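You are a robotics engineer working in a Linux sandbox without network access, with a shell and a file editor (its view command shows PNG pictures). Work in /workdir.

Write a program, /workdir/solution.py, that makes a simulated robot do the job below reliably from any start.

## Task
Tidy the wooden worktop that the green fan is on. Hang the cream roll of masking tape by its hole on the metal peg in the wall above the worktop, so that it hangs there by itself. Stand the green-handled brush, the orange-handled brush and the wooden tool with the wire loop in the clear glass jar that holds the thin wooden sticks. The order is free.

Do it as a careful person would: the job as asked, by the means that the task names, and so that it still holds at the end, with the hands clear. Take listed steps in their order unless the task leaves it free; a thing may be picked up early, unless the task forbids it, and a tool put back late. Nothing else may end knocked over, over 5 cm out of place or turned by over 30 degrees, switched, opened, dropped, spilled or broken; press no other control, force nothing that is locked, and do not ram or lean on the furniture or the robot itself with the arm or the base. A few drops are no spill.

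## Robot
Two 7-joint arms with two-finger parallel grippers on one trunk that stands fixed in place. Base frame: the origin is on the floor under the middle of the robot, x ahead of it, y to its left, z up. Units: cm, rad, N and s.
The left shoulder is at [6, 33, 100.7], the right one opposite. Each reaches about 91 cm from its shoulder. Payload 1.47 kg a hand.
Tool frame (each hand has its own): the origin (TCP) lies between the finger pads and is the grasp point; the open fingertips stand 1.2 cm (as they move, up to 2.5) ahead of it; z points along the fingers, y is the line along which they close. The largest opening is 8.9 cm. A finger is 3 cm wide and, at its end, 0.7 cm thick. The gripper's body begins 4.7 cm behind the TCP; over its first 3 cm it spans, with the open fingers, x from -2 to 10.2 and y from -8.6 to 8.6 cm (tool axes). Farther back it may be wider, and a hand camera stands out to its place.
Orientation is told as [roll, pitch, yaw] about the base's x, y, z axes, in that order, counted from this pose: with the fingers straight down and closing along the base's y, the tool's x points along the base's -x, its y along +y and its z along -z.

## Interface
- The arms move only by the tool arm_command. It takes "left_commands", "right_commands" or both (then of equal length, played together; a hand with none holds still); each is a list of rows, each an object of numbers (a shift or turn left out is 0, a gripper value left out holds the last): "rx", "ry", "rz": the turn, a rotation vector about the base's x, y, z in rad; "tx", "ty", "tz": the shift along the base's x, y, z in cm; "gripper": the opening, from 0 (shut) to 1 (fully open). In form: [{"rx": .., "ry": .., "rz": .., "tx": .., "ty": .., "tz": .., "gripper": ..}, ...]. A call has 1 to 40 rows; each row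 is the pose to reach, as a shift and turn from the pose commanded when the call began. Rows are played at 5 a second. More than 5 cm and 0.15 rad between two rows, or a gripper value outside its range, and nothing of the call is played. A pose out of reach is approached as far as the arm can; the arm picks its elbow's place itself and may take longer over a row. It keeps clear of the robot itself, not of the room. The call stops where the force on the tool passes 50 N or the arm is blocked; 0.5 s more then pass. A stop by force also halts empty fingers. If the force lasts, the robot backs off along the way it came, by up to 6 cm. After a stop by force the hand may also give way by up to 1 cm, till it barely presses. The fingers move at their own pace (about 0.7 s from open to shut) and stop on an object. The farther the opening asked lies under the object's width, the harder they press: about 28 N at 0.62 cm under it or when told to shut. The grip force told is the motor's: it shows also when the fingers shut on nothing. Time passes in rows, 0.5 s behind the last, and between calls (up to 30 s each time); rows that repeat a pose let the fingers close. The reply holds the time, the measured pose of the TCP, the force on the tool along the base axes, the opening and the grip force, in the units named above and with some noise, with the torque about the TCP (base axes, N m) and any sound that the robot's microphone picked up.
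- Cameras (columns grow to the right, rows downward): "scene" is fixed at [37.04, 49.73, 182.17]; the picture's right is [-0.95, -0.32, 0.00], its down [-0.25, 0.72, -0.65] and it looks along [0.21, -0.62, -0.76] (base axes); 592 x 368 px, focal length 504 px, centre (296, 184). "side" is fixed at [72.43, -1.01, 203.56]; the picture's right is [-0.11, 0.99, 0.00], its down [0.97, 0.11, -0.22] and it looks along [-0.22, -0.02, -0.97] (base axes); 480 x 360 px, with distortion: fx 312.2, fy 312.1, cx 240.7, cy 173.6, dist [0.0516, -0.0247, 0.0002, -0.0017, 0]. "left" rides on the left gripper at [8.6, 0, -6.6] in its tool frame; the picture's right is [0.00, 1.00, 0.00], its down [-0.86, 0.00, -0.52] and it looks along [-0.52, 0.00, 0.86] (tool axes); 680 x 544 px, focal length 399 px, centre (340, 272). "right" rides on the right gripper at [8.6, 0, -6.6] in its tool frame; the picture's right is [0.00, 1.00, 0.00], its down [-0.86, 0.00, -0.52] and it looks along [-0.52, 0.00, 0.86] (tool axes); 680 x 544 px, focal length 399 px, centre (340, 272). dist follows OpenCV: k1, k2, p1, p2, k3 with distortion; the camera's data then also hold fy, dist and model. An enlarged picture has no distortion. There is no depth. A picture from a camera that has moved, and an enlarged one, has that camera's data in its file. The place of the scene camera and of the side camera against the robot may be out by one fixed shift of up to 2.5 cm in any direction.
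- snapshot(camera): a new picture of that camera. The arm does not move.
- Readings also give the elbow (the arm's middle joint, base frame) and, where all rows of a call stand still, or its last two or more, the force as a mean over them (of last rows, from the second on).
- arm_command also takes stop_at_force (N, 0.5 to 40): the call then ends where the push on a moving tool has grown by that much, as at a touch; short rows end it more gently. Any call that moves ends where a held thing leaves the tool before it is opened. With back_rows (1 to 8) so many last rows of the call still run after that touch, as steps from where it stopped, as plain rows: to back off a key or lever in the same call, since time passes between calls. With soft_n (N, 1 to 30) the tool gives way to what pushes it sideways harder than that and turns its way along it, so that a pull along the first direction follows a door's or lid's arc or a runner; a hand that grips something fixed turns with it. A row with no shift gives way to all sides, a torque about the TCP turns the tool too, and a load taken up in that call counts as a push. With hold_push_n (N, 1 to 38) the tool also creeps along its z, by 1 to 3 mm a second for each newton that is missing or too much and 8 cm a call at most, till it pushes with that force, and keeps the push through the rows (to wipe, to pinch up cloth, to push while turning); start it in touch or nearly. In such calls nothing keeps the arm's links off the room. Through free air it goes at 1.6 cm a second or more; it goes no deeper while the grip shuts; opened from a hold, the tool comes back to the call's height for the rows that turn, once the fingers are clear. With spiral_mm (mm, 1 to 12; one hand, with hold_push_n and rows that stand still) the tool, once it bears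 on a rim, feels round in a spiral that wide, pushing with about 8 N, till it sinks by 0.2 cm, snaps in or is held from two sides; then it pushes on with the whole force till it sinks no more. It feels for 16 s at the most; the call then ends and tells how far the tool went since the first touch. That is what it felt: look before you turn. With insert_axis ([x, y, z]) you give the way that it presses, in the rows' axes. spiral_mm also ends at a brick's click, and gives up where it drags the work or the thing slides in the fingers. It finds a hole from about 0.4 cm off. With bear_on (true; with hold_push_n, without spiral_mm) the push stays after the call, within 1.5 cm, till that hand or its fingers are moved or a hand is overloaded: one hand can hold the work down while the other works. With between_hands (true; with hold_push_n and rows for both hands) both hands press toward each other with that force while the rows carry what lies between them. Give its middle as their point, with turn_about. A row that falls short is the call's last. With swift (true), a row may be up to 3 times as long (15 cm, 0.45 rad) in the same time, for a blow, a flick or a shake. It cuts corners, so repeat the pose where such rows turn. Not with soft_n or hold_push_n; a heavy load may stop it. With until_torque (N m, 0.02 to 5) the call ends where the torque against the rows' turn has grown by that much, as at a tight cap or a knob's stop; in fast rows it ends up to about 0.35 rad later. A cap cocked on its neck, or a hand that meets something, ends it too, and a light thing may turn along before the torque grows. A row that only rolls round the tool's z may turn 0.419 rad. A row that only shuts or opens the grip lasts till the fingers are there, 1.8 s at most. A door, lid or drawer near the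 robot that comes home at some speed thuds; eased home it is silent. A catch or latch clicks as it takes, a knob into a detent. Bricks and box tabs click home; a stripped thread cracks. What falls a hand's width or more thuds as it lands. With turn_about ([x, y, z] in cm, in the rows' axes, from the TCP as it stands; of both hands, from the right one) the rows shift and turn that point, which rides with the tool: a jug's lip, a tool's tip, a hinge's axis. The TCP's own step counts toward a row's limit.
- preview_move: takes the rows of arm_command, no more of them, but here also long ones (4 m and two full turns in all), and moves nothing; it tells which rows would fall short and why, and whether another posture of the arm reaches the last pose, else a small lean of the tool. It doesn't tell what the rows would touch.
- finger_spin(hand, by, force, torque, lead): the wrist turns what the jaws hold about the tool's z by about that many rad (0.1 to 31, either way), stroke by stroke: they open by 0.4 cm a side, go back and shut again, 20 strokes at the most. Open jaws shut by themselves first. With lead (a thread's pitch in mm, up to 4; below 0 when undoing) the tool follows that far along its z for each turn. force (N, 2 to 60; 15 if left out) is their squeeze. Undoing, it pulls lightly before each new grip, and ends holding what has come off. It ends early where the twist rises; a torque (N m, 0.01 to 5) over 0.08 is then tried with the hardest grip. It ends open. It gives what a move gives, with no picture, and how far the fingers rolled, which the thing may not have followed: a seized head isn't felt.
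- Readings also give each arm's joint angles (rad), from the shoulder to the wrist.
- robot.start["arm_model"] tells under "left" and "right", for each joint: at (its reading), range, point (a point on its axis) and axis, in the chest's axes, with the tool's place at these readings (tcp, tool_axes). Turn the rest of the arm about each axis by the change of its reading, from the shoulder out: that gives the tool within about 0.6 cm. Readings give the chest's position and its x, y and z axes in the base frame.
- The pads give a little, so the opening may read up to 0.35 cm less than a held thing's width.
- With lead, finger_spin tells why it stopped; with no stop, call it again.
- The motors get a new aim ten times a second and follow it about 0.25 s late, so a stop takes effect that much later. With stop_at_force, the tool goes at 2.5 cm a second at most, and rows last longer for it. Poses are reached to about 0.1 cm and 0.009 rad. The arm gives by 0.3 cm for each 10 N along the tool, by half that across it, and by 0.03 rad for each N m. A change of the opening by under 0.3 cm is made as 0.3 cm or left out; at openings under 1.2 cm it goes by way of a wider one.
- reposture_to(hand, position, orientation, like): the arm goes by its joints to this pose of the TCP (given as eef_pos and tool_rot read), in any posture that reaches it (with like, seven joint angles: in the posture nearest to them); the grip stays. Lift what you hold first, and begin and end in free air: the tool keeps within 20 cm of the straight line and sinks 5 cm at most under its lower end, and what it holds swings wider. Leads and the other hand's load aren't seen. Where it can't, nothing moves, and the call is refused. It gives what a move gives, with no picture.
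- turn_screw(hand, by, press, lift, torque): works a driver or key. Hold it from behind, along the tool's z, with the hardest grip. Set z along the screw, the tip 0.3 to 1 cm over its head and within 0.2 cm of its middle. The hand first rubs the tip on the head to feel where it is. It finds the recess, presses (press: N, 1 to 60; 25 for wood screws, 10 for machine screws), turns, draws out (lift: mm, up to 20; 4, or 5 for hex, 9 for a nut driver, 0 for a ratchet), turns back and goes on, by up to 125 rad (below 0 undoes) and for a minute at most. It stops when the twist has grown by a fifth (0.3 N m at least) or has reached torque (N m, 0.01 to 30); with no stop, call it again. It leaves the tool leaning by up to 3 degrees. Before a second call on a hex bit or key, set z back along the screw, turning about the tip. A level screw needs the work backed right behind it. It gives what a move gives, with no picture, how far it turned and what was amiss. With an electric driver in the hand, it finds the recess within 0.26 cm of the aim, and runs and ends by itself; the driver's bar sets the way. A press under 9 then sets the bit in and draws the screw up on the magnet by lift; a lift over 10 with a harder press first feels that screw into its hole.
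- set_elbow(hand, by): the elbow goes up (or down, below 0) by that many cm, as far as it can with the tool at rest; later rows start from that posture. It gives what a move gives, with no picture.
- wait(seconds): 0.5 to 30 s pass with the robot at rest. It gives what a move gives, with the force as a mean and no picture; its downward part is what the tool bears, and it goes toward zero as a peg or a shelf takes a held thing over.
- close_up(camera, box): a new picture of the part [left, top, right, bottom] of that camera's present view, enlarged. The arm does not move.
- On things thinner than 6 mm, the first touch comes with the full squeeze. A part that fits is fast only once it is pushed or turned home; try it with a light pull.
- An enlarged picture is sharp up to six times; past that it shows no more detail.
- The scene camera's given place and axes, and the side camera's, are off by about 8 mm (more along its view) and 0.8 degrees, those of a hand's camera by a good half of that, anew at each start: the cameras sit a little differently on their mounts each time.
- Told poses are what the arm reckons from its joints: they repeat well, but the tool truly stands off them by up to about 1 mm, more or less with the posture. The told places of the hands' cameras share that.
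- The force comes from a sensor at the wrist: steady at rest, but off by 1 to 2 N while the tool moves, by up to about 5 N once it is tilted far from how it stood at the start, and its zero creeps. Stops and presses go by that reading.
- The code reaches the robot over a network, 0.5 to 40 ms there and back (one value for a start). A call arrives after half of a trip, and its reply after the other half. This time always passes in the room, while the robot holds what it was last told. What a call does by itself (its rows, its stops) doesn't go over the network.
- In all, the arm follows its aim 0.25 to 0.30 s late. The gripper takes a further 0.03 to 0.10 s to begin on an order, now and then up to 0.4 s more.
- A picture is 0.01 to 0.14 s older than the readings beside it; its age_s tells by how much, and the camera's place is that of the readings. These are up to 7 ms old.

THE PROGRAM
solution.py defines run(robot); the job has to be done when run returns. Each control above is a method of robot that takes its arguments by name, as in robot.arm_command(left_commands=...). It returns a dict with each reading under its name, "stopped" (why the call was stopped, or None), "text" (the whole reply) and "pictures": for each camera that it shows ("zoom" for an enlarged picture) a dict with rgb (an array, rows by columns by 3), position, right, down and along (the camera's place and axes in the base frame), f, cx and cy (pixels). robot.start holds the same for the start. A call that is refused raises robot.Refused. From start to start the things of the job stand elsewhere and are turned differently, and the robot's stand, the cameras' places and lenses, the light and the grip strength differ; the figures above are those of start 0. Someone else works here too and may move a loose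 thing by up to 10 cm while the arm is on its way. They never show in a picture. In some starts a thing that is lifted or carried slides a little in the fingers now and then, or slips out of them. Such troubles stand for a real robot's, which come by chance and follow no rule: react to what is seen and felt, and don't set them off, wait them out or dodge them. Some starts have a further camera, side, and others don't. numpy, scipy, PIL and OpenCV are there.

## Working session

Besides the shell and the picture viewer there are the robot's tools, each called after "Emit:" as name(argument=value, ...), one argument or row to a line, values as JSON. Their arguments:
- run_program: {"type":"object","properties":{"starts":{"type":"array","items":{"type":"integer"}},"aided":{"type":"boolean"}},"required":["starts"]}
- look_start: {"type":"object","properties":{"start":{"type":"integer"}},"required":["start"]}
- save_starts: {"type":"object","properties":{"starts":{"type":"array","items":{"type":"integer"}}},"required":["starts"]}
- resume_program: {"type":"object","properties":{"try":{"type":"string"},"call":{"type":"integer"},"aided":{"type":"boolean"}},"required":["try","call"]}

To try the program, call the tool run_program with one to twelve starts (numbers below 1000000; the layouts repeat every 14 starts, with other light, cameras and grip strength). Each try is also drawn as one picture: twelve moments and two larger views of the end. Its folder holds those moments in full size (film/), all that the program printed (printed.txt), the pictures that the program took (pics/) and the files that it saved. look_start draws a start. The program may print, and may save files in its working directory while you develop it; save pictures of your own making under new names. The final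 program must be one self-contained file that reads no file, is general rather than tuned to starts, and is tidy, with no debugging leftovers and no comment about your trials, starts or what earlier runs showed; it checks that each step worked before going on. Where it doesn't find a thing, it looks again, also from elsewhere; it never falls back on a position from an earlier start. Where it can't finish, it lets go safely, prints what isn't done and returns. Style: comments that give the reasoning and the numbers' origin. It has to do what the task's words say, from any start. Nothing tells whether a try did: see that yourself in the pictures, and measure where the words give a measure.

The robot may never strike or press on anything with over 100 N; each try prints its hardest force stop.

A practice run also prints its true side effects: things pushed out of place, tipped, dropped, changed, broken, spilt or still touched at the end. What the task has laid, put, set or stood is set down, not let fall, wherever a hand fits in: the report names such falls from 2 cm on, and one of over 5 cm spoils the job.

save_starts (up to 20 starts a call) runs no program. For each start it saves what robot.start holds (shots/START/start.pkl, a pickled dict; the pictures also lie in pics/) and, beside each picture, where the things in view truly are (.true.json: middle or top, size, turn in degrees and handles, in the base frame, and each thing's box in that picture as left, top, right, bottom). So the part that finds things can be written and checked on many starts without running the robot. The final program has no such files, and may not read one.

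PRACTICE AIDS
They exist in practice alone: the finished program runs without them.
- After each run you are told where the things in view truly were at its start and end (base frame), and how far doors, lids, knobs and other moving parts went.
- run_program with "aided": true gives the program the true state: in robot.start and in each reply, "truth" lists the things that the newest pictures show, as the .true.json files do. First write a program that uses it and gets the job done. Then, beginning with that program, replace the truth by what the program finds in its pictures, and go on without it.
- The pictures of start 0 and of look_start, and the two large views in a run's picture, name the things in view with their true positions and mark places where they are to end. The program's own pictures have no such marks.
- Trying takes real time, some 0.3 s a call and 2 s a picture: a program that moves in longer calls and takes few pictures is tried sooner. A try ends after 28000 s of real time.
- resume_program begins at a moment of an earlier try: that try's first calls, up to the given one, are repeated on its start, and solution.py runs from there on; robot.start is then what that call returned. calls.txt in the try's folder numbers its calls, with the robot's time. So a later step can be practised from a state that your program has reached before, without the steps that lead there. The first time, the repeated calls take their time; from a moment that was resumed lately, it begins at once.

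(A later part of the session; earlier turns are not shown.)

```bash
cd /workdir && cat src/p2d_round.py src/p3_hand.py
```

```text
# ---------------------------------------------------------------------------
# Round things: the jar, the roll of tape and the plate of the peg.
# ---------------------------------------------------------------------------

JAR_RADIUS, JAR_HEIGHT, JAR_FLOOR = 3.1, 10.5, 0.5
ROLL_OUTER, ROLL_INNER, ROLL_WIDTH = 4.87, 4.25, 1.9
PEG_RADIUS, PEG_LENGTH, PLATE_RADIUS, PLATE_THICKNESS = 0.35, 7.2, 1.8, 0.3
# The circles that show each thing, as (height along its axis, radius).
JAR_CIRCLES = ((JAR_FLOOR, 2.7), (JAR_HEIGHT, JAR_RADIUS))
JAR_FOOT_CIRCLES = ((JAR_FLOOR, 2.7), (0.05, JAR_RADIUS))      # from the side, the rim hardly shows
ROLL_CIRCLES = ((ROLL_WIDTH, ROLL_INNER), (ROLL_WIDTH, ROLL_OUTER))
PLATE_CIRCLES = ((PLATE_THICKNESS / 2, PLATE_RADIUS),)
# In plain view these score about 0.85, 0.55 and 0.65; other things in the room stay under 0.25.
ROLL_SEEN, JAR_SEEN, PLATE_SEEN = 0.35, 0.3, 0.4
WALL_AXES = axes((-1, 0, 0), (0, -1, 0))     # z points out of the wall, at the robot


def edge_field(tone, blur, half):
    """Strength (0 to 1; a half at that slope per pixel) and direction of the edges in a picture of tones.
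    The direction is given by the doubled angle of the slope, which ignores an edge's sign."""
    smooth = cv2.GaussianBlur(tone, (0, 0), blur)
    gx, gy = (cv2.Sobel(smooth, cv2.CV_32F, *order) / 8 for order in ((1, 0), (0, 1)))
    strength = np.sum(gx ** 2 + gy ** 2, -1, keepdims=True) + half ** 2
    return np.dstack([np.sum(gx ** 2 - gy ** 2, -1), np.sum(2 * gx * gy, -1)]) / strength


def circle_scores(views, circles, centre, frame, reach, step):
    """Places for a thing's foot in the plane of frame's x and y, and for each the share of its
    circles along which the views show an edge that runs with the circle."""
    margin = round(max(radius for _, radius in circles) / step) + 3
    offsets = grid((0, 0), margin * step, step, 0)
    distance, twice = np.linalg.norm(offsets, axis=-1), 2 * np.arctan2(offsets[..., 1], offsets[..., 0])
    plane = centre + grid((0, 0), reach + margin * step, step, 0) @ frame.T
    scores = 0
    for height, radius in circles:
        field, seen = np.zeros(plane.shape[:2] + (2,), np.float32), 0
        for view in views:
            sheet = view.sample(np.dstack([view.tone, view.clear]), plane + height * frame[:, 2])
            clear = cv2.erode(sheet[..., 3], np.ones((5, 5))) > 0.99
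            field += edge_field(sheet[..., :3], 1.0, 0.03) * clear[..., None]
            seen = seen + clear
        ring = np.exp(-0.5 * ((distance - radius) / step) ** 2)
        for part, phase in enumerate((np.cos(twice), np.sin(twice))):
            scores = scores + cv2.filter2D(field[..., part] / np.maximum(seen, 1), -1, ring * phase / ring.sum())
    inner = (slice(margin, -margin),) * 2
    return plane[inner], scores[inner] / len(circles)


def find_round(views, circles, centre, frame, reach, allowed=None):
    """Best foot for a round thing within reach of centre, and its score: first coarsely, then finely."""
    places, scores = circle_scores(views, circles, centre, frame, reach, 0.15)
    if allowed:
        scores = scores * allowed(places)
    places, fine = circle_scores(views, circles, peak(scores, places), frame, 0.4, 0.05)
    return peak(fine, places), float(scores.max())


class RollMatch:
    """Scores any pose of the roll in one close view: the share of its four rims that show as edges."""

    def __init__(self, view):
        self.view, self.field = view, edge_field(view.tone, 2.5, 0.015) * view.clear[..., None]
        angles = np.linspace(0, 2 * np.pi, 72, endpoint=False)
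        self.rims = np.array([radius * heading(angles) + height * UP
                              for radius in (ROLL_INNER, ROLL_OUTER) for height in (0, ROLL_WIDTH)])

    def __call__(self, foot, frame):
        points = foot + self.rims @ frame.T
        pixels = self.view.project(points)
        run = np.roll(pixels, 1, 1) - np.roll(pixels, -1, 1)
        twice = 2 * np.arctan2(run[..., 1], run[..., 0])
        field = self.view.sample(self.field, points)
        return -float(np.mean(field[..., 0] * np.cos(twice) + field[..., 1] * np.sin(twice)))


# ---------------------------------------------------------------------------
# The right arm: its shape, its reach, and moves that keep clear of the obstacles.
# ---------------------------------------------------------------------------

SHOULDER = np.array([6.0, -33.0, 100.7])
# From the arm model: the wrist joint lies 24.7 behind the TCP and 7.6 to the side, 64.9 at most from the shoulder.
WRIST_BACK, WRIST_ASIDE, STRETCH = 24.7, 7.6, 64.9
PAD_HALF_WIDTH = 1.5
AMPLE = 4.0     # more room than this makes no difference
HAND_PARTS = [
    block((-2.0, -5.1, -15), (2.9, 5.1, -4.7)), cylinder((0, 0, -8), (0, 0, -8), 3.9),      # body and flange
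    block((-6.0, -1.7, -11.7), (-3.0, 1.7, -8)),                                            # cable box
    block((7.2, -1.4, -9.2), (10.2, 1.4, -5.8)), block((2.9, -1.0, -13), (8.5, 1.0, -8.5)),     # camera and stalk
]


class Trouble(Exception):
    """A step did not work; the message says what was seen or felt."""


def hand_axes(yaw, pitch=0.0, roll=0.0):
    """Tool axes with the camera on the side that yaw points to; pitch swings the fingers from down to that side."""
    return Rotation.from_euler("ZXY", (yaw, roll, -pitch)).as_matrix() @ np.diag([1.0, -1.0, -1.0])


def hand_angles(pose):
    """Yaw, pitch and roll as above, but with yaw counted from the arm's own direction. The last joint
    ends just short of half a turn either way from there, so a move must not pass through half a turn."""
    yaw, roll, pitch = Rotation.from_matrix(pose[1] @ np.diag([1.0, -1.0, -1.0])).as_euler("ZXY")
    return np.array([wrap(yaw - bearing(pose[0] - SHOULDER)), -pitch, roll])


def between(start, goal, stride=3.0):
    """Poses along the straight way, about stride cm and 0.035 rad per cm of stride apart."""
    first, last = hand_angles(start), hand_angles(goal)
    swing = np.linalg.norm(last - first) + abs(bearing(goal[0] - SHOULDER) - bearing(start[0] - SHOULDER))
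    count = int(max(np.linalg.norm(goal[0] - start[0]), swing / 0.035) / stride) + 1
    poses = []
    for share in np.arange(1, count + 1) / count:
        position, (yaw, pitch, roll) = start[0] + share * (goal[0] - start[0]), first + share * (last - first)
        poses.append((position, hand_axes(yaw + bearing(position - SHOULDER), pitch, roll)))
    return poses


def shifted(pose, shift):
    return pose[0] + shift, pose[1]


def wrist(pose):
    behind = pose[0] - WRIST_BACK * pose[1][:, 2]
    return behind + WRIST_ASIDE * axes(pose[1][:, 2], SHOULDER - behind)[:, 0]


def stretch(pose):
    return np.linalg.norm(wrist(pose) - SHOULDER)


def drawn_in(poses, most):
    """The poses, each drawn toward the shoulder as far as it would stretch the arm by more than most."""
    return [shifted(pose, max(stretch(pose) - most, 0) * unit(SHOULDER - wrist(pose))) for pose in poses]


def reachable(pose, spare=0.8):
    """Neither stretched out nor folded up (under 20 cm), and short of the last joint's end."""
    return 20 < stretch(pose) < STRETCH - spare and abs(hand_angles(pose)[0]) < 2.85


@functools.lru_cache
def hand_points(opening):
    """Points about 0.7 cm apart on the edges and diagonals of the hand's parts, in the tool frame."""
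    points = np.concatenate([np.linspace(a, b, int(np.linalg.norm(b - a) / 0.7) + 2)
                             for part in finger_parts(opening) + HAND_PARTS
                             for a, b in part[ConvexHull(part).simplices[:, [[0, 1], [1, 2], [2, 0]]].reshape(-1, 2)]])
    return points[np.unique(np.round(points / 0.6), axis=0, return_index=True)[1]]


def clearance(pose, opening, solids, load=()):
    """Least distance of hand, load (points in the tool frame), wrist and forearm from the solids, up to AMPLE."""
    points = pose[0] + np.vstack([hand_points(round(opening, 1)), *load]) @ pose[1].T
    # Wrist and forearm are 5.5 cm balls. Joint 6 has its motor on one side; the elbow is taken on the low side.
    joint, along = wrist(pose), pose[1][:, 2]
    balls = np.vstack([pose[0] - np.outer((19, WRIST_BACK), along), joint + 4 * unit(np.cross(joint - pose[0], along)),
                       joint + np.outer((0, 6, 12, 18, 24), unit(SHOULDER + 12 * UP - joint))])
    middle = points.mean(0, keepdims=True)
    extent = np.linalg.norm(points - middle, axis=1).max()
    return min([AMPLE, *(solid.clearance(balls) - 5.5 for solid in solids),
                *(solid.clearance(points) for solid in solids if solid.clearance(middle) < extent + AMPLE)])


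def route(start, goal, opening, solids, load, level):
    """The shortest of a few ways that stay in reach and clear of the solids: straight out to this level or
    higher, across with 1.2 cm to spare, and straight in. Returns (out and across, in), or None."""
    def clear(poses, least):
        return all(reachable(p, 0.3) and clearance(p, opening, solids, load) > least for p in poses)

    def ways_out(pose):
        room = clearance(pose, opening, solids, load)
        inward = unit((SHOULDER - pose[0]) * (1, 1, 0))
        ways = [(0, pose)]
        for direction in (UP, -pose[1][:, 2], unit(UP + 0.5 * inward), unit(UP + 2 * inward)):
            last = pose
            for length in (4, 8, 12, 16, 20, 25, 30):
                out = shifted(pose, length * direction)
                if not clear(between(last, out, 1.5), min(room, 1.2) - 0.15):
                    break
                ways.append((length, last := out))
        return [(length, p) for length, p in ways if p[0][2] > level and clearance(p, opening, solids, load) > 1.2]

    pairs = sorted(itertools.product(ways_out(start), ways_out(goal)), key=lambda pair: pair[0][0] + pair[1][0])
    for (_, out), (length, back_in) in pairs:
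        across = drawn_in(between(out, back_in), max(STRETCH - 1.5, stretch(out), stretch(back_in)))
        if clear(across[len(across) // 2::4] + across, 1.2):     # the middle first: it fails soonest
            return between(start, out, 2.0) + across, between(back_in, goal, 2.0) if length else []
    return None


class Arm:
    """The chain of joints, from the robot's own model of it."""

    def __init__(self, start):
        self.model, self.chest = start["arm_model"]["right"], np.array(start["chest position"])

    def pose(self, joints):
        model = self.model
        position, tool = np.array(model["tcp"]), np.transpose(model["tool_axes"])
        for point, axis, angle in reversed(list(zip(model["point"], model["axis"], joints - model["at"]))):
            swing = turn(angle * unit(axis))
            position, tool = point + swing @ (position - point), swing @ tool
        return self.chest + position, tool

    def upright(self, pose):
        """Joint angles for this pose with the elbow on top (joint 3 near 0) and the wrist not flipped (joint 6 above 0)."""
        def misfit(joints):
            position, tool = self.pose(joints)
            return [*(position - pose[0]), *(30 * turn_between(tool, pose[1])), 0.3 * joints[2], 0.1 * joints[4]]

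        low, high = np.transpose(self.model["range"])
        low[5] = 0.25
        guess = [bearing(pose[0] - SHOULDER), 0, 0, 1.5, 0, 1.5, -hand_angles(pose)[0]]
        return least_squares(misfit, np.clip(guess, low, high), bounds=(low, high), ftol=1e-4).x


class Hand:
    """The right hand and its camera."""

    def __init__(self, robot):
        self.robot, self.reading, self.arm, self.mount = robot, robot.start, Arm(robot.start), np.zeros(6)

    @property
    def pose(self):
        tool = Rotation.from_euler("xyz", self.reading["right_tool_rot"]).as_matrix() @ FINGERS_DOWN
        return np.array(self.reading["right_eef_pos"], float), tool

    @property
    def opening(self):
        return self.reading["right_gripper_width"]

    def rows(self, poses):
        (position, tool), turned, rows = self.pose, np.zeros(3), []
        for place, frame in poses:
            short = turn_between(tool, frame)
            # Past half a turn, the same turn is told the long way round, so that the rows run on smoothly.
            long = short * (1 - 2 * np.pi / max(np.linalg.norm(short), 1e-9))
            turned = long if short @ turned < -1 else short
            rows.append(dict(zip(("tx", "ty", "tz", "rx", "ry", "rz"), map(float, (*place - position, *turned)))))
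        return rows

    def play(self, poses, **options):
        """Pass through the poses and settle at the last. Returns why the robot stopped early, or None."""
        poses = poses + poses[-1:] * 2
        for first in range(0, len(poses), 24):      # 24 rows turn by less than half a turn
            self.reading = self.robot.arm_command(right_commands=self.rows(poses[first:first + 24]), **options)
            if self.reading["stopped"]:
                return self.reading["stopped"]
        position, tool = self.pose
        if np.linalg.norm(position - poses[-1][0]) > 0.6 or np.linalg.norm(turn_between(tool, poses[-1][1])) > 0.05:
            raise Trouble("the arm fell short of its pose")
        return None

    def follow(self, poses):
        stopped = poses and self.play(poses)
        if stopped:
            raise Trouble(stopped)

    def go(self, goal, stride=2.0):
        self.follow(between(self.pose, goal, stride))

    def feel(self, goal, force, stride=0.15):
        """Creep toward the goal; True if something was touched on the way. force is above the sensor's 2 N drift."""
        return self.play(between(self.pose, goal, stride), stop_at_force=force) is not None

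    def can_follow(self, poses):
        sparse = poses[::-1][::max(3, len(poses) // 30)][::-1]
        return not any("fall short" in key for key in self.robot.preview_move(right_commands=self.rows(sparse)))

    def straighten(self, solids, load):
        """The arm picks its own posture, and over a few turns the elbow sinks sideways or the wrist flips.
        Undo that by the joints if the hand has room for the swerve; else just raise the elbow."""
        joints, upright = np.array(self.reading["right_joint angles"]), self.arm.upright(self.pose)
        if np.abs(upright - joints).max() < 0.4:
            return
        swerve = [self.arm.pose(between_joints) for between_joints in np.linspace(joints, upright, 12)]
        note("straighten", was=joints, to=upright, dev=max(np.linalg.norm(p[0] - self.pose[0]) for p in swerve), room=min(clearance(pose, self.opening, solids, load) for pose in swerve)) #DEV
        with contextlib.suppress(self.robot.Refused):
            if all(clearance(pose, self.opening, solids, load) > 2.0 for pose in swerve):
                self.reading = self.robot.reposture_to(hand="right", position=self.reading["right_eef_pos"],
                                                       orientation=self.reading["right_tool_rot"], like=upright.tolist())
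            else:
                self.reading = self.robot.set_elbow(hand="right", by=20)
            note("straightened", now=self.reading["right_joint angles"], st=self.reading["stopped"]) #DEV
            if self.reading["stopped"]:
                raise Trouble(self.reading["stopped"])

    def grip(self, opening):
        self.reading = self.robot.arm_command(right_commands=[{"gripper": opening / FULL_OPENING}] * 4)

    def picture(self, zoom=None, around=None):
        """The hand camera's view, or the part round a pixel (else the middle) enlarged."""
        if zoom:
            size = np.array(self.robot.start["pictures"]["right"]["rgb"].shape[1::-1])
            half = size / zoom / 2
            middle = size / 2 if around is None else np.clip(around, half, size - half)
            box = np.concatenate([middle - half, middle + half]).round().astype(int).tolist()
            picture = self.robot.close_up(camera="right", box=box)["pictures"]["zoom"]
        else:
            picture = self.robot.snapshot(camera="right")["pictures"]["right"]
        return View(picture, self.pose, self.opening, self.mount)
```

```bash
cd /workdir && cat src/p4_scene.py src/p5_roll.py
```

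```text
# ---------------------------------------------------------------------------
# What the robot knows of the room, and how it looks round.
# ---------------------------------------------------------------------------

LEVEL = np.eye(3)
HOVER = 2.5     # the hand takes a last look from this far above a grasp
# Camera place and aim from the worktop's middle, and the camera's side of the hand in degrees. Between
# them these views see round the fan, the drawers and the jar, and keep the fingers 30 cm up.
SURVEY = [((-22, 21, 46), (0, 7, 0), 135), ((-10, 1, 50), (-8, -1, 0), 90), ((-2, 27, 42), (6, 19, 0), 0),
          ((6, -9, 48), (2, -9, 0), 0), ((-16, -23, 44), (-8, -9, 0), 17)]


class Scene:
    def __init__(self, hand):
        self.hand, self.top = hand, None
        self.jar = self.roll = self.peg = None      # the middles of their feet; the peg's on the wall
        self.lying = {}                             # tool: (foot, direction)
        self.load = []                              # points of what the hand holds, in the tool frame
        self.taken_at = None                        # the pose and the opening with which it was picked up
        self.surveys = 0

    def solids(self, *but):
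        """All obstacles except the named ones."""
        if self.top is None:
            return []
        top = self.top
        wall, side = top.high[0], top.low[1]
        found = dict(top.solids)
        shapes = {"worktop": [block((-99, -199, 0), (199, 199, top.z))],
                  "wall": [block((wall, -199, 0), (199, 199, 299))],
                  "plug": [block((wall - 4.5, -199, 0), (199, 199, top.z + 20))],
                  # The next bench is cluttered and has not been looked at: keep 25 cm above it.
                  "bench": [block((top.low[0], -199, 0), (199, side - 3, top.z + 25))]}
        if self.jar is not None:
            shapes["jar"] = [cylinder(self.jar, JAR_HEIGHT * UP, JAR_RADIUS)]
            # All that a 16 cm stick can sweep above the rim, from upright to leaning right across the jar.
            shapes["sticks"] = [np.vstack([cylinder(self.jar + height * UP, 0.01 * UP, radius)
                                           for height, radius in ((JAR_HEIGHT, JAR_RADIUS), (14.3, 4.9), (16.6, 3))])]
        if self.roll is not None:
            shapes["roll"] = [cylinder(self.roll, ROLL_WIDTH * UP, ROLL_OUTER)]
        if self.peg is not None:    # with room for the roll that is to hang there
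            shapes["peg"] = [block(self.peg + (-PEG_LENGTH, -5, -9), self.peg + (0, 5, 2))]
        for tool, (foot, direction) in self.lying.items():
            shapes[tool.name] = [cylinder(foot, tool.length * direction, 0.6)]
        found.update({name: [Solid(corners) for corners in parts] for name, parts in shapes.items()})
        return [solid for name, solids in found.items() if name not in but for solid in solids]

    def reach(self, goal):
        """Go to the goal clear of all obstacles. False, without a move, if there is no way that the arm can follow."""
        hand, solids = self.hand, self.solids()
        # Crossing 18 cm above the worktop, the forearm passes over the jar however the elbow swings meanwhile.
        way = route(hand.pose, goal, hand.opening, solids, self.load, self.top.z + 18 if self.top else 0)
        if way is None or not hand.can_follow(way[0] + way[1]):
            return False
        hand.follow(way[0])
        hand.straighten(solids, self.load)
        hand.follow(way[1])
        return True

    def travel(self, goal):
        if not self.reach(goal):
            raise Trouble("no clear way for the arm")

    def picture(self, zoom=None, around=None):
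        view = self.hand.picture(zoom, around)
        return self.top.adopt(view) if self.top else view

    def look(self, eye, target, side, zoom=None):
        """Picture of the target from eye, with the camera on that side of the hand, or as near to that as the arm can."""
        inward = unit((SHOULDER - eye) * (1, 1, 0))
        poses = [camera_pose(eye + back * inward, target, turn(spin * unit(target - eye)) @ side)
                 for back in range(0, 30, 2) for spin in (0, 0.4, -0.4)]
        if not any(self.reach(pose) for pose in [pose for pose in poses if reachable(pose, 2.0)][:8]):
            raise Trouble("no clear way to a viewpoint")
        return self.picture(zoom)

    def survey_views(self, middle):
        """The survey's views. Each round stands a little elsewhere, against glare and blind spots."""
        offset = 4.0 * heading(2.4 * self.surveys) * (self.surveys > 0)
        self.surveys += 1
        return [self.look(middle + eye + offset, middle + aim + offset, heading(np.radians(side)))
                for eye, aim, side in SURVEY]

    def find_worktop(self):
        """Find the worktop under the hand, measure the camera's mount on it, and map what stands there."""
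        views, middle = [self.picture()], None
        for step in ((4, 10, 0), (6, -14, 0), (4, 12, 0), (-8, 8, 4)):
            self.hand.go(shifted(self.hand.pose, np.array(step)))
            views.append(self.picture())
            middle = rough_top(*views[-2:])
            if middle is not None:
                break
        else:
            raise Trouble("the worktop was not found")
        # From where the hand starts, the things along the wall hide the rear third: 9 cm on is the middle.
        middle = middle + (9, 0, 0)
        for _ in range(3):
            views += self.survey_views(middle)
            found = calibrate(views, middle)
            if found:
                self.hand.mount, z, marks = found
                self.top = Worktop(views, z, marks)
                return views
        raise Trouble("the views of the worktop did not agree")

    def survey(self, things):
        """Find the fixtures, the jar and these things anew. What is not seen is forgotten."""
        if self.top is None:
            views = self.find_worktop()
        else:
            views = self.survey_views(self.top.middle)
            self.top.find_fixtures(views)
        top = self.top
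        roll, score = find_round(views, ROLL_CIRCLES, top.middle, LEVEL, 32, top.holds)
        self.roll = roll if score > ROLL_SEEN else None
        # The roll's rings partly match the jar's circles, so its place is left out.
        jar, score = find_round(views, JAR_CIRCLES, top.middle, LEVEL, 32, lambda places: top.holds(places) & (
            self.roll is None or np.linalg.norm(places - roll, axis=-1) > ROLL_OUTER + 2))
        self.jar = jar if score > 0.2 else None     # these views are from farther off and aslant
        places = {tool: find_lying_tool(tool, views, top, top.middle, 34) for tool in TOOLS if tool in things}
        self.lying = {tool: place for tool, place in places.items() if place}
        note("survey", roll=self.roll, jar=self.jar, js=score, **{t.name[:4]: p[0] for t, p in self.lying.items()}) #DEV
        if self.jar is None:
            raise Trouble("the jar was not found")

    def look_at_wall(self, target, offset, zoom=None):
        """With the camera under the hand it looks ahead while the fingers still point well down. That keeps
        the wrist bent: straightened, it tends to flip over, which costs reach."""
        return self.look(target + offset, target, -UP, zoom)

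    def find_peg(self):
        """Find the peg's round plate on the wall, then its depth from two enlarged views."""
        top = self.top
        wall = np.array([top.high[0], top.middle[1], top.z + 40])
        views = []
        for aside, higher in ((15, 0), (-15, 0), (10, 15), (10, -12)):
            views.append(self.look_at_wall(wall + (0, aside, higher), (-42, 17 - aside, 2 - higher)))
            peg, score = find_round(views, PLATE_CIRCLES, wall, WALL_AXES, 38)
            if len(views) > 1 and score > PLATE_SEEN:
                break
        else:
            raise Trouble("the peg was not found")
        views = [self.look_at_wall(peg, offset, zoom=4) for offset in ((-30, -3, -7), (-30, -3, 11))]
        fits = [find_round([view], PLATE_CIRCLES, peg, WALL_AXES, 2) for view in views]
        lines = [(view.eye, unit(foot - (PLATE_THICKNESS / 2, 0, 0) - view.eye)) for view, (foot, _) in zip(views, fits)]
        middle, miss = meet(*lines[0], *lines[1])
        note("peg", peg=middle, miss=miss, s=[f[1] for f in fits]) #DEV
        if min(score for _, score in fits) < PLATE_SEEN or miss > 0.5:
            raise Trouble("the close views of the peg's plate did not agree")
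        self.peg = middle + (PLATE_THICKNESS / 2, 0, 0)

    def rest(self):
        """Go to free air over the worktop, where there is room to undo even a flip of the wrist."""
        position = self.top.middle + (-10, 0, 40)
        self.travel((position, hand_axes(bearing(position - SHOULDER), 0.4)))

    def look_into_jar(self):
        """Find the jar exactly, from straight above. The camera is aimed 8 cm beside it, so that the fingers
        and what they hold do not hide it. Returns an enlarged view into the jar."""
        for _ in range(3):
            below = self.jar
            view = self.look(below + 36 * UP, below + (8, 0, 0), heading(np.pi / 2))
            jar, score = find_round([view], JAR_CIRCLES, below, LEVEL, 14, self.top.holds)
            note("jar top", jar=jar, s=score) #DEV
            if score < JAR_SEEN:
                break
            self.jar = jar
            if np.linalg.norm(jar - below) < 0.7:
                return self.picture(3, view.project(jar))
        raise Trouble("the jar did not show from above")

    def shut_on(self, name, least, most, load):
        """Grip a thing of this width and lift it a little."""
        hand = self.hand
        self.taken_at = hand.pose, hand.opening
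        hand.grip(0)
        note("grip", w=hand.opening) #DEV
        if not least < hand.opening < most:
            hand.grip(self.taken_at[1])
            raise Trouble(f"the fingers did not shut on the {name}")
        self.load = load
        hand.go(shifted(hand.pose, HOVER * UP), 1.0)

    def let_go(self, opening):
        self.hand.grip(opening)
        self.load = []

    def set_down(self, pose, opening):
        """From just above this pose, lower the load till it bears on the worktop, and let go."""
        if not self.hand.feel(shifted(pose, -0.6 * UP), 3.0):
            raise Trouble("the worktop was not felt under the load")
        self.let_go(opening)
        self.hand.go(shifted(self.hand.pose, HOVER * UP), 1.0)


# ---------------------------------------------------------------------------
# Hanging the roll: it is taken by its wall, one finger inside, so it stays round and its hole stays free.
# ---------------------------------------------------------------------------

ROLL_OPENING = 3.2      # 1.2 cm to spare on either side of the roll's wall
ROLL_MIDWALL = (ROLL_OUTER + ROLL_INNER) / 2
THREAD_BELOW = 1.0      # the roll's middle passes this far under the peg: 1.7 cm clear of its upturned tip


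def roll_grasps(scene):
    """Fingers-down poses astride the roll's wall, roomiest first. The roll is to the hand's left, so that
    at the peg the hand is on the shoulder's side of it; the fingertips stay 0.25 cm above the wood."""
    solids, grasps = scene.solids("worktop", "roll"), []
    for yaw in np.radians(np.arange(-150, 151, 15)):
        for pitch in np.radians((0, 15, -15)):
            tool = hand_axes(yaw, pitch)
            tip = scene.roll + ROLL_MIDWALL * tool[:, 1] + (0.25 + PAD_HALF_WIDTH * abs(np.sin(pitch))) * UP
            pose = tip - fingertip(ROLL_OPENING) * tool[:, 2], tool
            poses = [shifted(pose, rise * UP) for rise in (0, 2, 4)]
            if all(map(reachable, poses)):
                room = min(clearance(p, ROLL_OPENING, solids) for p in poses)
                if room > 0.3:
                    grasps.append((min(room, 2.5) - 0.2 * abs(yaw) - 5 * abs(pitch), pose))
    return [pose for _, pose in sorted(grasps, key=lambda grasp: -grasp[0])]


def roll_in_place(scene):
    """Look at the roll from where the hand is. False if it has moved, with its new place noted."""
    roll, score = find_round([scene.picture()], ROLL_CIRCLES, scene.roll, LEVEL, 13, scene.top.holds)
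    note("roll look", roll=roll, s=score) #DEV
    if score < ROLL_SEEN:
        raise Trouble("the roll is no longer where it was seen")
    moved, scene.roll = np.linalg.norm(roll - scene.roll), roll
    return moved < 0.4


def take_roll(scene):
    """Grip the roll and lift it a little."""
    hand = scene.hand
    hand.grip(ROLL_OPENING)
    for _ in range(5):
        grasp = next((grasp for grasp in roll_grasps(scene)[:8] if scene.reach(shifted(grasp, 4 * UP))), None)
        if grasp is None:
            raise Trouble("the hand cannot get at the roll")
        if not roll_in_place(scene):
            continue
        if not hand.feel(grasp, 3.0, 0.3) and roll_in_place(scene):
            break
        hand.go(shifted(hand.pose, 4 * UP))
    else:
        raise Trouble("the fingers did not come down astride the roll's wall")
    (position, tool), foot, scene.roll = hand.pose, scene.roll, None
    # The flat pads bridge the curved 0.65 cm wall, so they stop at about 0.85.
    scene.shut_on("roll's wall", 0.4, 1.4, roll_points(((foot - position) @ tool, tool.T)))


def roll_in_hand(scene):
    """The held roll's foot and axes in the tool frame, as the camera shows them. Between the pads it can
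    slide along the fingers and tip about the line on which they close; the grip also squashes it a little."""
    match, (position, tool) = RollMatch(scene.picture()), scene.hand.pose

    def placed(x, z, tip, squash=1.0):       # x and z of its middle
        frame = np.diag([1, squash, 1]) @ turn((0, tip, 0)) @ np.diag([1.0, -1.0, -1.0])
        return np.array([x, -ROLL_MIDWALL * squash, z]) - frame[:, 2] * ROLL_WIDTH / 2, frame

    def score(values):
        foot, frame = placed(*values)
        return match(position + tool @ foot, tool @ frame)

    tried = itertools.product(np.arange(-0.8, 0.9, 0.2), np.arange(1.0, 3.6, 0.2), np.arange(-0.6, 0.61, 0.06), (0.88, 0.92, 0.96, 1))
    values, best = max((best_near(score, start, (0.1, 0.1, 0.03, 0.02)) for start in sorted(tried, key=score)[-4:]),
                       key=lambda fit: fit[1])
    note("roll held", s=best, xz=values[:2], tip=np.degrees(values[2]), k=values[3], w=scene.hand.opening, j=scene.hand.reading["right_joint angles"]) #DEV
    if best < 0.25:
        raise Trouble("the roll is not seen in the hand")
    held = placed(*values[:3])
    scene.load = roll_points(held)
    return held


def roll_points(held):
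    return [held[0] + cylinder((0, 0, 0), ROLL_WIDTH * UP, ROLL_OUTER) @ held[1].T]


def threading_pose(peg, held):
    """Hand pose that has the peg through the held roll. The peg is near the end of the arm's reach, so the
    roll stays further off the wall, and the hand turns toward the shoulder, as far as that demands."""
    foot, frame = held
    for spare, yaw, gap in itertools.product((1.2, 0.5), np.radians((0, 5, 10)), (1.8, 2.3, 2.8)):
        tool = hand_axes(yaw, np.pi / 2 - np.arctan2(frame[0, 2], -frame[2, 2]))
        nearest = np.max((roll_points(held)[0] - foot) @ tool.T, axis=0)[0]
        pose = peg - (gap + nearest, 0, THREAD_BELOW) - tool @ foot, tool
        if reachable(pose, spare):
            return pose
    raise Trouble("the peg is out of reach")


def hang_roll(scene):
    hand = scene.hand
    take_roll(scene)
    held = roll_in_hand(scene)
    back = np.array([-PEG_LENGTH - 1.5, 0, 0])
    scene.travel(shifted(threading_pose(scene.peg, held), back))
    held = roll_in_hand(scene)
    pose = threading_pose(scene.peg, held)
    hand.go(shifted(pose, back))
    if hand.feel(pose, 3.0, 0.4):
        hand.go(shifted(pose, back))
        raise Trouble("the roll met something on its way over the peg")
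    # Lowered by its inner radius, the roll has to meet the peg; 1.5 cm more allows for all errors.
    touched = hand.feel(shifted(pose, -(ROLL_INNER - PEG_RADIUS - THREAD_BELOW + 1.5) * UP), 2.5)
    note("roll lowered", by=(pose[0] - hand.pose[0]), touched=touched, F=hand.reading["right_wrist_force"], w=hand.opening, j=hand.reading["right_joint angles"]) #DEV
    if not touched:
        hand.go(pose)
        hand.go(shifted(pose, back))
        raise Trouble("the roll did not come to rest on the peg")
    scene.let_go(ROLL_OPENING)
    hand.go(shifted(hand.pose, -3 * hand.pose[1][:, 2]), 0.7)
    hand.go(shifted(hand.pose, back))
    scene.rest()


def roll_hangs(scene):
    """Whether the roll shows just under the peg, with the peg through its hole."""
    centre = scene.peg - (ROLL_INNER - PEG_RADIUS) * UP
    for offset in ((-32, -4, 2), (-30, 0, 10)):
        view = scene.look_at_wall(centre, offset, zoom=2)
        match = RollMatch(view)

        def score(values):
            return match(centre + values[:3], turn(values[3] * UP) @ WALL_AXES)

        tried = itertools.product(np.arange(-5, 0.1, 0.5), np.arange(-0.8, 0.9, 0.2), np.arange(-0.6, 0.7, 0.2), (-0.3, 0, 0.3))
        values, best = best_near(score, max(np.array(list(tried)), key=score), (0.3, 0.1, 0.1, 0.1))
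        note("roll hangs", s=best, at=values) #DEV
        if best > 0.3:
            return True
    return False
```

```bash
cd /workdir && cat src/p6_stand.py src/p7_run.py dev/hook.py dev/rl.py dev/ds.py dev/build.py
```

```text
# ---------------------------------------------------------------------------
# Standing a tool in the jar. The hand leans over its head and pinches the ferrule with the pads' corners.
# A quarter turn then hangs it foot down, with the hand beside the jar and clear of the sticks.
# ---------------------------------------------------------------------------

LEANS = np.radians((55, 45))    # the more the hand leans, the nearer it gets to the rim later
Grasp = collections.namedtuple("Grasp", "pose opening along for_jar")


def pinch(tool, place, z, along, yaw, pitch, roll=0.0, spare=0.8, for_jar=False):
    """Grasp of a lying tool at this place along it, with the lowest corner of the pads on the wood."""
    foot, direction = place
    hand, radius = hand_axes(yaw, pitch, roll), tool.radius(along)
    # The outline of a pad, seen along the closing line, and the stretch of it that is lower than the tool's top.
    rim = np.vstack([np.linspace((x, 0, fingertip(1)), (x2, 0, z2), 30) for x, x2, z2 in (
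        (-PAD_HALF_WIDTH, PAD_HALF_WIDTH, fingertip(1)), (-PAD_HALF_WIDTH, -PAD_HALF_WIDTH, -1), (PAD_HALF_WIDTH, PAD_HALF_WIDTH, -1))]) @ hand.T
    reach = rim[rim[:, 2] < rim[:, 2].min() + 1.5 * radius] @ heading(yaw)
    skew = abs(np.sin(yaw - bearing(direction)))
    # Room for the tool between the pads, also where it passes askew, and some to spare on each side.
    opening = (np.ptp(reach) * skew + 2 * radius) / np.sqrt(1 - skew ** 2) + 2 * spare
    position = foot + along * direction - heading(yaw) * (reach.max() + reach.min()) / 2
    position[2] = z - rim[:, 2].min() + (opening / 2 + 0.7) * abs(np.sin(roll))
    return Grasp((position, hand), opening, along, for_jar)


def room_for(grasp, solids):
    poses = [shifted(grasp.pose, rise * UP) for rise in (0, HOVER / 2, HOVER)]
    room = np.inf if all(map(reachable, poses)) else -np.inf
    for pose in poses:
        room = min(room, clearance(pose, grasp.opening, solids)) if room > 0 else room
    return room


def jar_pinches(tool, place, z):
    return [pinch(tool, place, z, tool.pinch, bearing(-place[1]), lean, for_jar=True) for lean in LEANS]


def tool_grasps(scene, tool):
    """Grasps, best first: those that serve for the jar, then any by which to lay the tool somewhere better."""
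    place, z, solids = scene.lying[tool], scene.top.z, scene.solids("worktop", tool.name)
    for grasp in jar_pinches(tool, place, z):
        # The pads need the wood under them to feel its level.
        if room_for(grasp, solids) > 1.2 and scene.top.holds(place[0] + tool.pinch * place[1], 1.0):
            yield grasp
    alongs = [along for along in np.arange(1.5, tool.handle + 1, 1.0)
              if tool.radius(along) > 0.24 and scene.top.holds(place[0] + along * place[1], 1.0)]
    # Square grasps first; only a tool wedged between obstacles needs the hand askew or tipped sideways.
    for skews, rolls, spare, least in (((0,), (0,), 0.8, 1.2), ((0, 15, -15, 30, -30, 40, -40), (0, 5, -5), 0.45, 0.2)):
        rated = []
        for along, side, pitch, skew, roll in itertools.product(alongs, (0, 180), (0, 15, -15, 30, -30, 45, 60), skews, rolls):
            if roll == 0 or tool.radius(along) > 0.35:      # tipped pads would miss a thin handle
                grasp = pinch(tool, place, z, along, bearing(place[1]) + np.radians(side + skew), *np.radians((pitch, roll)), spare)
                room = room_for(grasp, solids)
                if room > least:
                    awkward = abs(along - tool.length / 2) / 20 + abs(pitch) / 200 + abs(skew) / 150 + abs(roll) / 25
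                    rated.append((min(room, 2.0) - awkward, grasp))
        yield from (grasp for _, grasp in sorted(rated, key=lambda pair: -pair[0])[:8])


def tool_in_place(scene, tool):
    """Look at the tool from where the hand is and note its place. Returns how far it has moved."""
    (foot, direction), view = scene.lying[tool], scene.picture()
    place = find_lying_tool(tool, [view], scene.top, foot + direction * tool.length / 2, 19)
    note("tool look", s=scene.top.last_score, foot=place and place[0], yaw=place and np.degrees(bearing(place[1]))) #DEV
    if place is None:       # the fingers may hide its ends; then the rest has to show where it was
        place, score = fit_lying_tool(ToolMatch(tool, [view]), foot, direction, lengthwise=False)
        note("glimpse", s=score, foot=place[0], yaw=np.degrees(bearing(place[1]))) #DEV
        if score < TOOL_GLIMPSED:
            raise Trouble(f"the {tool.name} is no longer where it was seen")
    scene.lying[tool] = place
    return max(np.linalg.norm(place[0] - foot + along * (place[1] - direction)) for along in (0, tool.handle))


def tool_points(tool, held):
    return [np.linspace(held[0], held[0] + tool.length * held[1], 12)]


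def take_tool(scene, tool):
    """Grip the tool and lift it a little. Returns the grasp, and the foot and direction in the tool frame."""
    hand = scene.hand
    for _ in range(5):
        for grasp in tool_grasps(scene, tool):
            hand.grip(grasp.opening)
            if scene.reach(shifted(grasp.pose, HOVER * UP)):
                break
        else:
            raise Trouble(f"the hand cannot get at the {tool.name}")
        note("grasp", tool=tool.name, s=grasp.along, jar=grasp.for_jar, ang=np.degrees(hand_angles(grasp.pose)), op=grasp.opening, room=room_for(grasp, scene.solids("worktop", tool.name)), j=hand.reading["right_joint angles"]) #DEV
        foot, direction = scene.lying[tool]
        if tool_in_place(scene, tool) > 0.7:
            continue
        seen = scene.lying[tool]
        pose = shifted(grasp.pose, (seen[0] - foot + grasp.along * (seen[1] - direction)) * (1, 1, 0))
        hand.go(shifted(pose, HOVER * UP))
        if not hand.feel(shifted(pose, 0.4 * UP), 3.0, 0.3):
            hand.feel(shifted(pose, -0.5 * UP), 3.0, 0.08)      # slowly, so that the pads barely press the wood
        note("touch", dz=hand.pose[0][2] - pose[0][2]) #DEV
        # Higher than the wood, the fingers have come down on the tool or on something else.
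        if abs(hand.pose[0][2] - pose[0][2]) < 0.3 and tool_in_place(scene, tool) < 0.5:
            break
        hand.go(shifted(pose, HOVER * UP), 1.0)
    else:
        raise Trouble(f"the fingers did not come down astride the {tool.name}")
    hand.go(shifted(hand.pose, 0.05 * UP))
    # Shutting, the pads centre the tool and turn it square to them.
    (position, frame), (foot, direction), across = hand.pose, scene.lying.pop(tool), np.array([1, 0, 1])
    point, direction = (foot + grasp.along * direction - position) @ frame * across, unit(direction @ frame * across)
    held, width = (point - grasp.along * direction, direction), 2 * tool.radius(grasp.along)
    scene.shut_on(tool.name, max(width - 0.4, 0.2), width + 0.35, tool_points(tool, held))
    return grasp, held


def lay_tool(scene, tool, grasp, held):
    """Lay the held tool down in the open, turned so that the hand can lean over its head."""
    top, solids, frame = scene.top, scene.solids("worktop"), scene.hand.pose[1]
    centre_held = held[0] + held[1] * tool.length / 2
    spots = grid(top.middle, 24, 3.0, top.z + max(tool.radii)).reshape(-1, 3)
    # Nearest first to a spot 6 cm short of the middle, which is clear of the things along the wall.
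    spots = spots[np.argsort(np.linalg.norm(spots - top.middle + (6, 0, 0), axis=1))]
    spots = spots[top.holds(spots, tool.length / 2 + 1)]
    for least, centre, swing in itertools.product((3.0, 1.5), spots, (45, 75, 15, 105, -15, -45)):
        direction = -heading(bearing(centre - SHOULDER) + np.radians(swing))
        place = centre - direction * tool.length / 2, direction
        laid = turn((bearing(direction) - bearing(frame @ held[1])) * UP) @ frame
        pose = np.append((centre - laid @ centre_held)[:2], scene.taken_at[0][0][2]), laid
        if (min(solid.clearance(tool_points(tool, place)[0]) for solid in solids) > least
                and room_for(jar_pinches(tool, place, top.z)[0], solids) > least
                and room_for(grasp._replace(pose=pose), solids) > least
                and scene.reach(shifted(pose, HOVER * UP))):
            break
    else:
        raise Trouble(f"no free place to lay the {tool.name}")
    scene.picture() #DEV
    scene.set_down(pose, grasp.opening)
    scene.lying[tool] = place
    note("laid", foot=place[0], yaw=np.degrees(bearing(place[1]))) #DEV


def tool_in_hand(scene, tool, gripped):
    """Look how the tool sits in the hand now."""
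    hand = scene.hand
    views = [scene.picture()]
    hand.go(shifted(hand.pose, 1.2 * hand.pose[1][:, 1]))
    held = held_tool(tool, views + [scene.picture()], gripped)
    if held is None:
        raise Trouble(f"the {tool.name} is not seen in the hand")
    note("   est in hand", at=held[0] + held[1] * tool.length / 2, w=scene.hand.opening) #DEV
    scene.load = tool_points(tool, held)
    return held


ENTRY_RADIUS = 1.8      # the foot goes down this far from the jar's axis, on the hand's side of the sticks


def entry_sides(scene, view):
    """Sides of the jar (as angles), freest first. From above, an empty jar shows only circles:
    any edge across them belongs to something that stands in it."""
    offsets = grid((0, 0), JAR_RADIUS, 0.05, 0)
    sheet = cv2.GaussianBlur(view.sample(view.tone, scene.jar + JAR_HEIGHT * UP + offsets), (0, 0), 1.5)
    gx, gy = (cv2.Sobel(sheet, cv2.CV_32F, *order) / 2 for order in ((1, 0), (0, 1)))
    radius, angle = np.linalg.norm(offsets, axis=-1), np.arctan2(offsets[..., 1], offsets[..., 0])
    across = np.linalg.norm(gx * offsets[..., 1:2] - gy * offsets[..., :1], axis=-1) / np.maximum(radius, 0.5)
    # The floor shows within 2 cm of the middle, and feet there do no harm. What shows further out leans on the rim.
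    clutter = np.clip(across / 0.1 - 0.5, 0, 1) * (radius > 2.1) * (radius < JAR_RADIUS - 0.1)
    costs = {side: np.sum(clutter * np.exp(-(wrap(angle - side) / 1.0) ** 2)) for side in np.radians(np.arange(-180, 180, 10))}
    note("sides", best=[(int(round(np.degrees(s))), int(costs[s])) for s in sorted(costs, key=costs.get)[:4]]) #DEV
    return sorted(costs, key=costs.get)


def holding_pose(held, foot, side):
    """Hand pose, on that side, that has the held tool's foot at this place. Its head leans 4 degrees
    away from the hand, so that it tips toward the far rim when it is let go."""
    frame = hand_axes(side, np.arctan2(held[1][0], -held[1][2]) + np.radians(4))
    return foot - frame @ held[0], frame


def stand_tool(scene, tool, gripped):
    hand = scene.hand
    sides = entry_sides(scene, scene.look_into_jar())
    held = tool_in_hand(scene, tool, gripped)
    above = (JAR_HEIGHT + 2.0) * UP
    for side in sides:
        out = heading(side)
        # The foot comes in over the rim from outside the sticks' reach.
        outside = holding_pose(held, scene.jar + 7 * out + above, side)
        lowest = holding_pose(held, scene.jar + ENTRY_RADIUS * out + 2 * UP, side)
        if (reachable(outside, 2.0) and reachable(lowest) and clearance(lowest, 1.8, scene.solids("jar", "sticks")) > 1.0
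                and scene.reach(outside)):
            break
    else:
        raise Trouble("the hand cannot get at the jar")
    for _ in range(2):      # once outside the jar, once over it
        held = tool_in_hand(scene, tool, gripped)
        entry = holding_pose(held, scene.jar + ENTRY_RADIUS * out + above, side)
        hand.go(entry, 1.0)
    # Down till the foot feels the floor or the fingers are 0.35 cm above the rim.
    points = entry[0] + hand_points(1.8) @ entry[1].T - scene.jar
    over_rim = points[np.linalg.norm(points[:, :2], axis=1) < JAR_RADIUS + 0.3]
    depth = min(over_rim[:, 2].min() - JAR_HEIGHT - 0.35, above[2] - JAR_FLOOR + 0.4)
    touched = hand.feel(shifted(entry, -depth * UP), 2.5, 0.3)
    foot = hand.pose[0] + hand.pose[1] @ held[0] - scene.jar
    jar, score = find_round([scene.picture()], JAR_FOOT_CIRCLES, scene.jar, LEVEL, 1.0)
    note("inserted", side=np.degrees(side), touched=touched, foot=foot, depth=depth, js=score, jd=jar - scene.jar) #DEV
    scene.let_go(1.8)
    hand.go(shifted(hand.pose, -3 * hand.pose[1][:, 2] + 2 * out), 0.7)
    hand.go(shifted(hand.pose, 4 * UP + 3 * out))


def tidy_tool(scene, tool):
    for _ in range(4):
        grasp, held = take_tool(scene, tool)
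        if grasp.for_jar:
            return stand_tool(scene, tool, held)
        lay_tool(scene, tool, grasp, held)
    raise Trouble(f"the {tool.name} could not be turned to suit the hand")


def tool_stands(scene, tool):
    """Whether the tool shows in the jar."""
    for offset, side in (((-4, 18, 30), 0.0), ((-18, 4, 30), np.pi / 2)):
        view = scene.look(scene.jar + offset, scene.jar + 5 * UP, heading(side), zoom=2)
        note("stands", s=[standing_score(t, view, scene.jar) for t in TOOLS]) #DEV
    return True


# ---------------------------------------------------------------------------
# The job.
# ---------------------------------------------------------------------------

ROLL = collections.namedtuple("Thing", "name")("roll of tape")
SETBACKS = 4


def park_left_arm(robot):
    """The right arm works alone and reaches across to about y = 20; the left hand waits well clear of that."""
    shift = max(42 - robot.start["left_eef_pos"][1], 0)
    robot.arm_command(left_commands=[{"ty": float(y)} for y in np.linspace(0, shift, 14)[1:]])


def tidy(scene, thing):
    """Put the thing in its place if it lies on the worktop, and see that it is there."""
    if thing is ROLL:
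        if scene.peg is None:
            scene.find_peg()
        if scene.roll is not None:
            hang_roll(scene)
        if not roll_hangs(scene):
            raise Trouble("the roll is not seen on the peg")
    else:
        if thing in scene.lying:
            tidy_tool(scene, thing)
        if not tool_stands(scene, thing):
            raise Trouble(f"the {thing.name} is not seen in the jar")


def recover(scene):
    """Put what the hand still holds back where it came from, and withdraw."""
    scene.picture() #DEV
    if scene.load and scene.hand.opening > 0.15:
        pose, opening = scene.taken_at
        scene.travel(shifted(pose, HOVER * UP))
        scene.set_down(pose, opening)
    scene.load = []
    if scene.top:
        scene.rest()


def run(robot):
    scene, undone, setbacks, surveyed = Scene(Hand(robot)), [ROLL, *TOOLS], 0, False
    park_left_arm(robot)
    while undone and setbacks < SETBACKS:
        try:
            if not surveyed:
                if setbacks:
                    recover(scene)
                scene.survey(undone)
                surveyed = True
            tidy(scene, undone[0])
            undone.pop(0)
        except (Trouble, robot.Refused) as trouble:
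            print(f"{undone[0].name}: {trouble}")
            undone.append(undone.pop(0))
            setbacks, surveyed = setbacks + 1, False
    recover(scene)
    for thing in undone:
        print(f"Not done: the {thing.name} is not in its place.")


# ---- development hook ----
import pickle, sys, traceback, time
_LOG=open('log.txt','w'); _VIEWS=[]; _ST={}
def _fmt(v):
    if isinstance(v,(np.ndarray,list,tuple)):
        try: return str(np.round(np.array(v,float),2).tolist()).replace(' ','')
        except Exception: return str(v)
    return '%.2f'%v if isinstance(v,(float,np.floating)) else str(v)
def note(tag,**k):
    h=_ST.get('hand')
    _LOG.write('%5.0f c%d v%d %s: %s\n'%(h.reading['clock'] if h else 0,_ST.get('calls',0),len(_VIEWS)-1,tag,' '.join(f'{a}={_fmt(b)}' for a,b in k.items()))); _LOG.flush()
_print=print
def print(*a,**k):
    note('PRINT '+' '.join(map(str,a))); _print(*a,**k)
_SHORT={'masking tape roll':'roll','wire loop tool':'loop','worn green brush':'green','worn orange brush':'orange','stick jar':'jar','kitchen timer':'timer','small drying fan':'fan'}
class _Proxy:
    def __init__(s,r): s._r=r; s.start=r.start; s.Refused=r.Refused
    def __getattr__(s,n):
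        f=getattr(s._r,n)
        def g(**k):
            _ST['calls']=_ST.get('calls',0)+1
            r=f(**k); _ST['last']=r
            if n=='arm_command' and r['stopped'] and 'stop_at_force' not in k: note('STOP',why=r['stopped'],text=r['text'][:300])
            if n=='arm_command' and r['stopped'] and 'stop_at_force' in k and 'as much as was asked' not in r['stopped']: note('stop',why=r['stopped'])
            if n=='preview_move' and 'every row' not in r['text']: note('preview',t=r['text'][:250])
            return r
        return g
_pic=Hand.picture
def _picture(self,zoom=None,around=None):
    _ST['hand']=self
    v=_pic(self,zoom,around); T={_SHORT[o['name']]:o for o in _ST['last'].get('truth',[]) if o['name'] in _SHORT}
    who=[f.name for f in traceback.extract_stack()[:-1] if f.name not in('picture','look','<listcomp>')][-1]
    p={'f':v.f,'cx':v.centre[0]+0.5,'cy':v.centre[1]+0.5,'position':v.told_eye,'right':v.told_axes[:,0],'down':v.told_axes[:,1],'along':v.told_axes[:,2]}
    _VIEWS.append(dict(who=who,jpg=cv2.imencode('.png',v.rgb)[1].tobytes(),p=p,pose=v.tool_pose,opening=v.opening,truth=T,joints=self.reading['right_joint angles']))
    for n,o in T.items():
        c=np.array(o.get('centre',o.get('top'))); 
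        if 'centre' not in o: c=c+[0,0,4.8]
        near=np.linalg.norm(c-v.tool_pose[0])<9 and v.opening<1.5 and n not in('jar','timer')
        if near: note('   truth in hand '+n,at=(c-v.tool_pose[0])@v.tool_pose[1],yaw=o.get('yaw'),tilt=o.get('tilt'))
        elif n in _ST and np.linalg.norm(_ST[n]-c)>0.25: note('   truth moved '+n,to=c,by=c-_ST[n],yaw=o.get('yaw'),tilt=o.get('tilt'))
        _ST[n]=c
    return v
Hand.picture=_picture
_init=Scene.__init__
def _scene_init(self,hand): _init(self,hand); _ST['scene']=self; _ST['hand']=hand
Scene.__init__=_scene_init
_run=run
def run(robot):
    t0=time.time()
    try: _run(_Proxy(robot))
    except Exception as e:
        note('EXCEPTION',tb=traceback.format_exc()[-900:]); _print('EXC',repr(e))
    s=_ST['scene']; note('end',real=time.time()-t0)
    pickle.dump(dict(views=_VIEWS,mount=s.hand.mount,top=s.top and dict(z=s.top.z,wood=s.top.wood,low=s.top.low,high=s.top.high,solids={k:[x.corners for x in v] for k,v in s.top.solids.items()}),jar=s.jar,peg=s.peg),open('data.pkl','wb'))
import sys,pickle,glob,re,time,os; sys.path.insert(0,'dev')
from mont import mont
for f in sorted(glob.glob('src/p[1-6]*.py')): exec(compile(open(f).read(),f,'exec'))
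def note(tag,**k): pass
def rl(run,n):
    d=pickle.load(open(glob.glob(f'runs/{run:03d}_start{n}/data.pkl')[0],'rb'))
    W=Worktop.__new__(Worktop); W.__dict__.update(d['top']); W.solids={k:[Solid(c) for c in v] for k,v in d['top']['solids'].items()}
    class L:
        def __len__(s): return len(d['views'])
        def who(s,w): return [i for i,v in enumerate(d['views']) if v['who']==w]
        def __getitem__(s,i):
            x=d['views'][i]; p=dict(x['p'],rgb=cv2.imdecode(np.frombuffer(x['jpg'],np.uint8),1))
            v=W.adopt(View(p,x['pose'],x['opening'],d['mount'])); v.truth=x['truth']; v.who=x['who']; v.joints=x['joints']; return v
    return L(),W,d
def sheet(V,idx,cols,scale,out='dev/m1.png'): cv2.imwrite(out,mont([V[i].rgb[...,::-1] for i in idx],cols,scale,[f'{i} {V[i].who}' for i in idx]))
exec(open('dev/rl.py').read())
def nominal(tool,k):
    place=(np.array([0,0,max(tool.radii)]),heading(0.0)); g=jar_pinches(tool,place,0.0)[k]; p,T=g.pose
    return (place[0]-p)@T, place[1]@T
def pairs(run,starts):
    out=[]
    for n in starts:
        V,W,d=rl(run,n); idx=V.who('tool_in_hand')
        gr=[(int(m[1]),m[2],float(m[3])) for l in open(f'runs/{run:03d}_start{n}/log.txt') if (m:=re.search(r' v(\d+) grasp: tool=(\w+).*ang=\[.*?,(.*?),',l))]
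        for a,b in zip(idx[::2],idx[1::2]):
            g=[x for x in gr if x[0]<a][-1]; tool=[t for t in TOOLS if t.name.startswith(g[1])][0]; key={'wire':'loop'}.get(g[1],g[1])
            vb=V[b]; c=(np.array(vb.truth[key]['centre'])-vb.tool_pose[0])@vb.tool_pose[1]
            out.append(dict(id=f'{n}/{b}',tool=tool,views=[V[a],vb],nom=nominal(tool,0 if g[2]>50 else 1),c=c))
    return out
import glob,sys
src=''.join(open(f).read() for f in sorted(glob.glob('src/p*.py')))
if sys.argv[1:]==['final']:
    src=''.join(l for l in src.splitlines(True) if not l.rstrip().endswith('#DEV'))
else: src+=open('dev/hook.py').read()
open('solution.py','w').write(src); compile(src,'solution.py','exec'); print(len(src.splitlines()),'lines')
```

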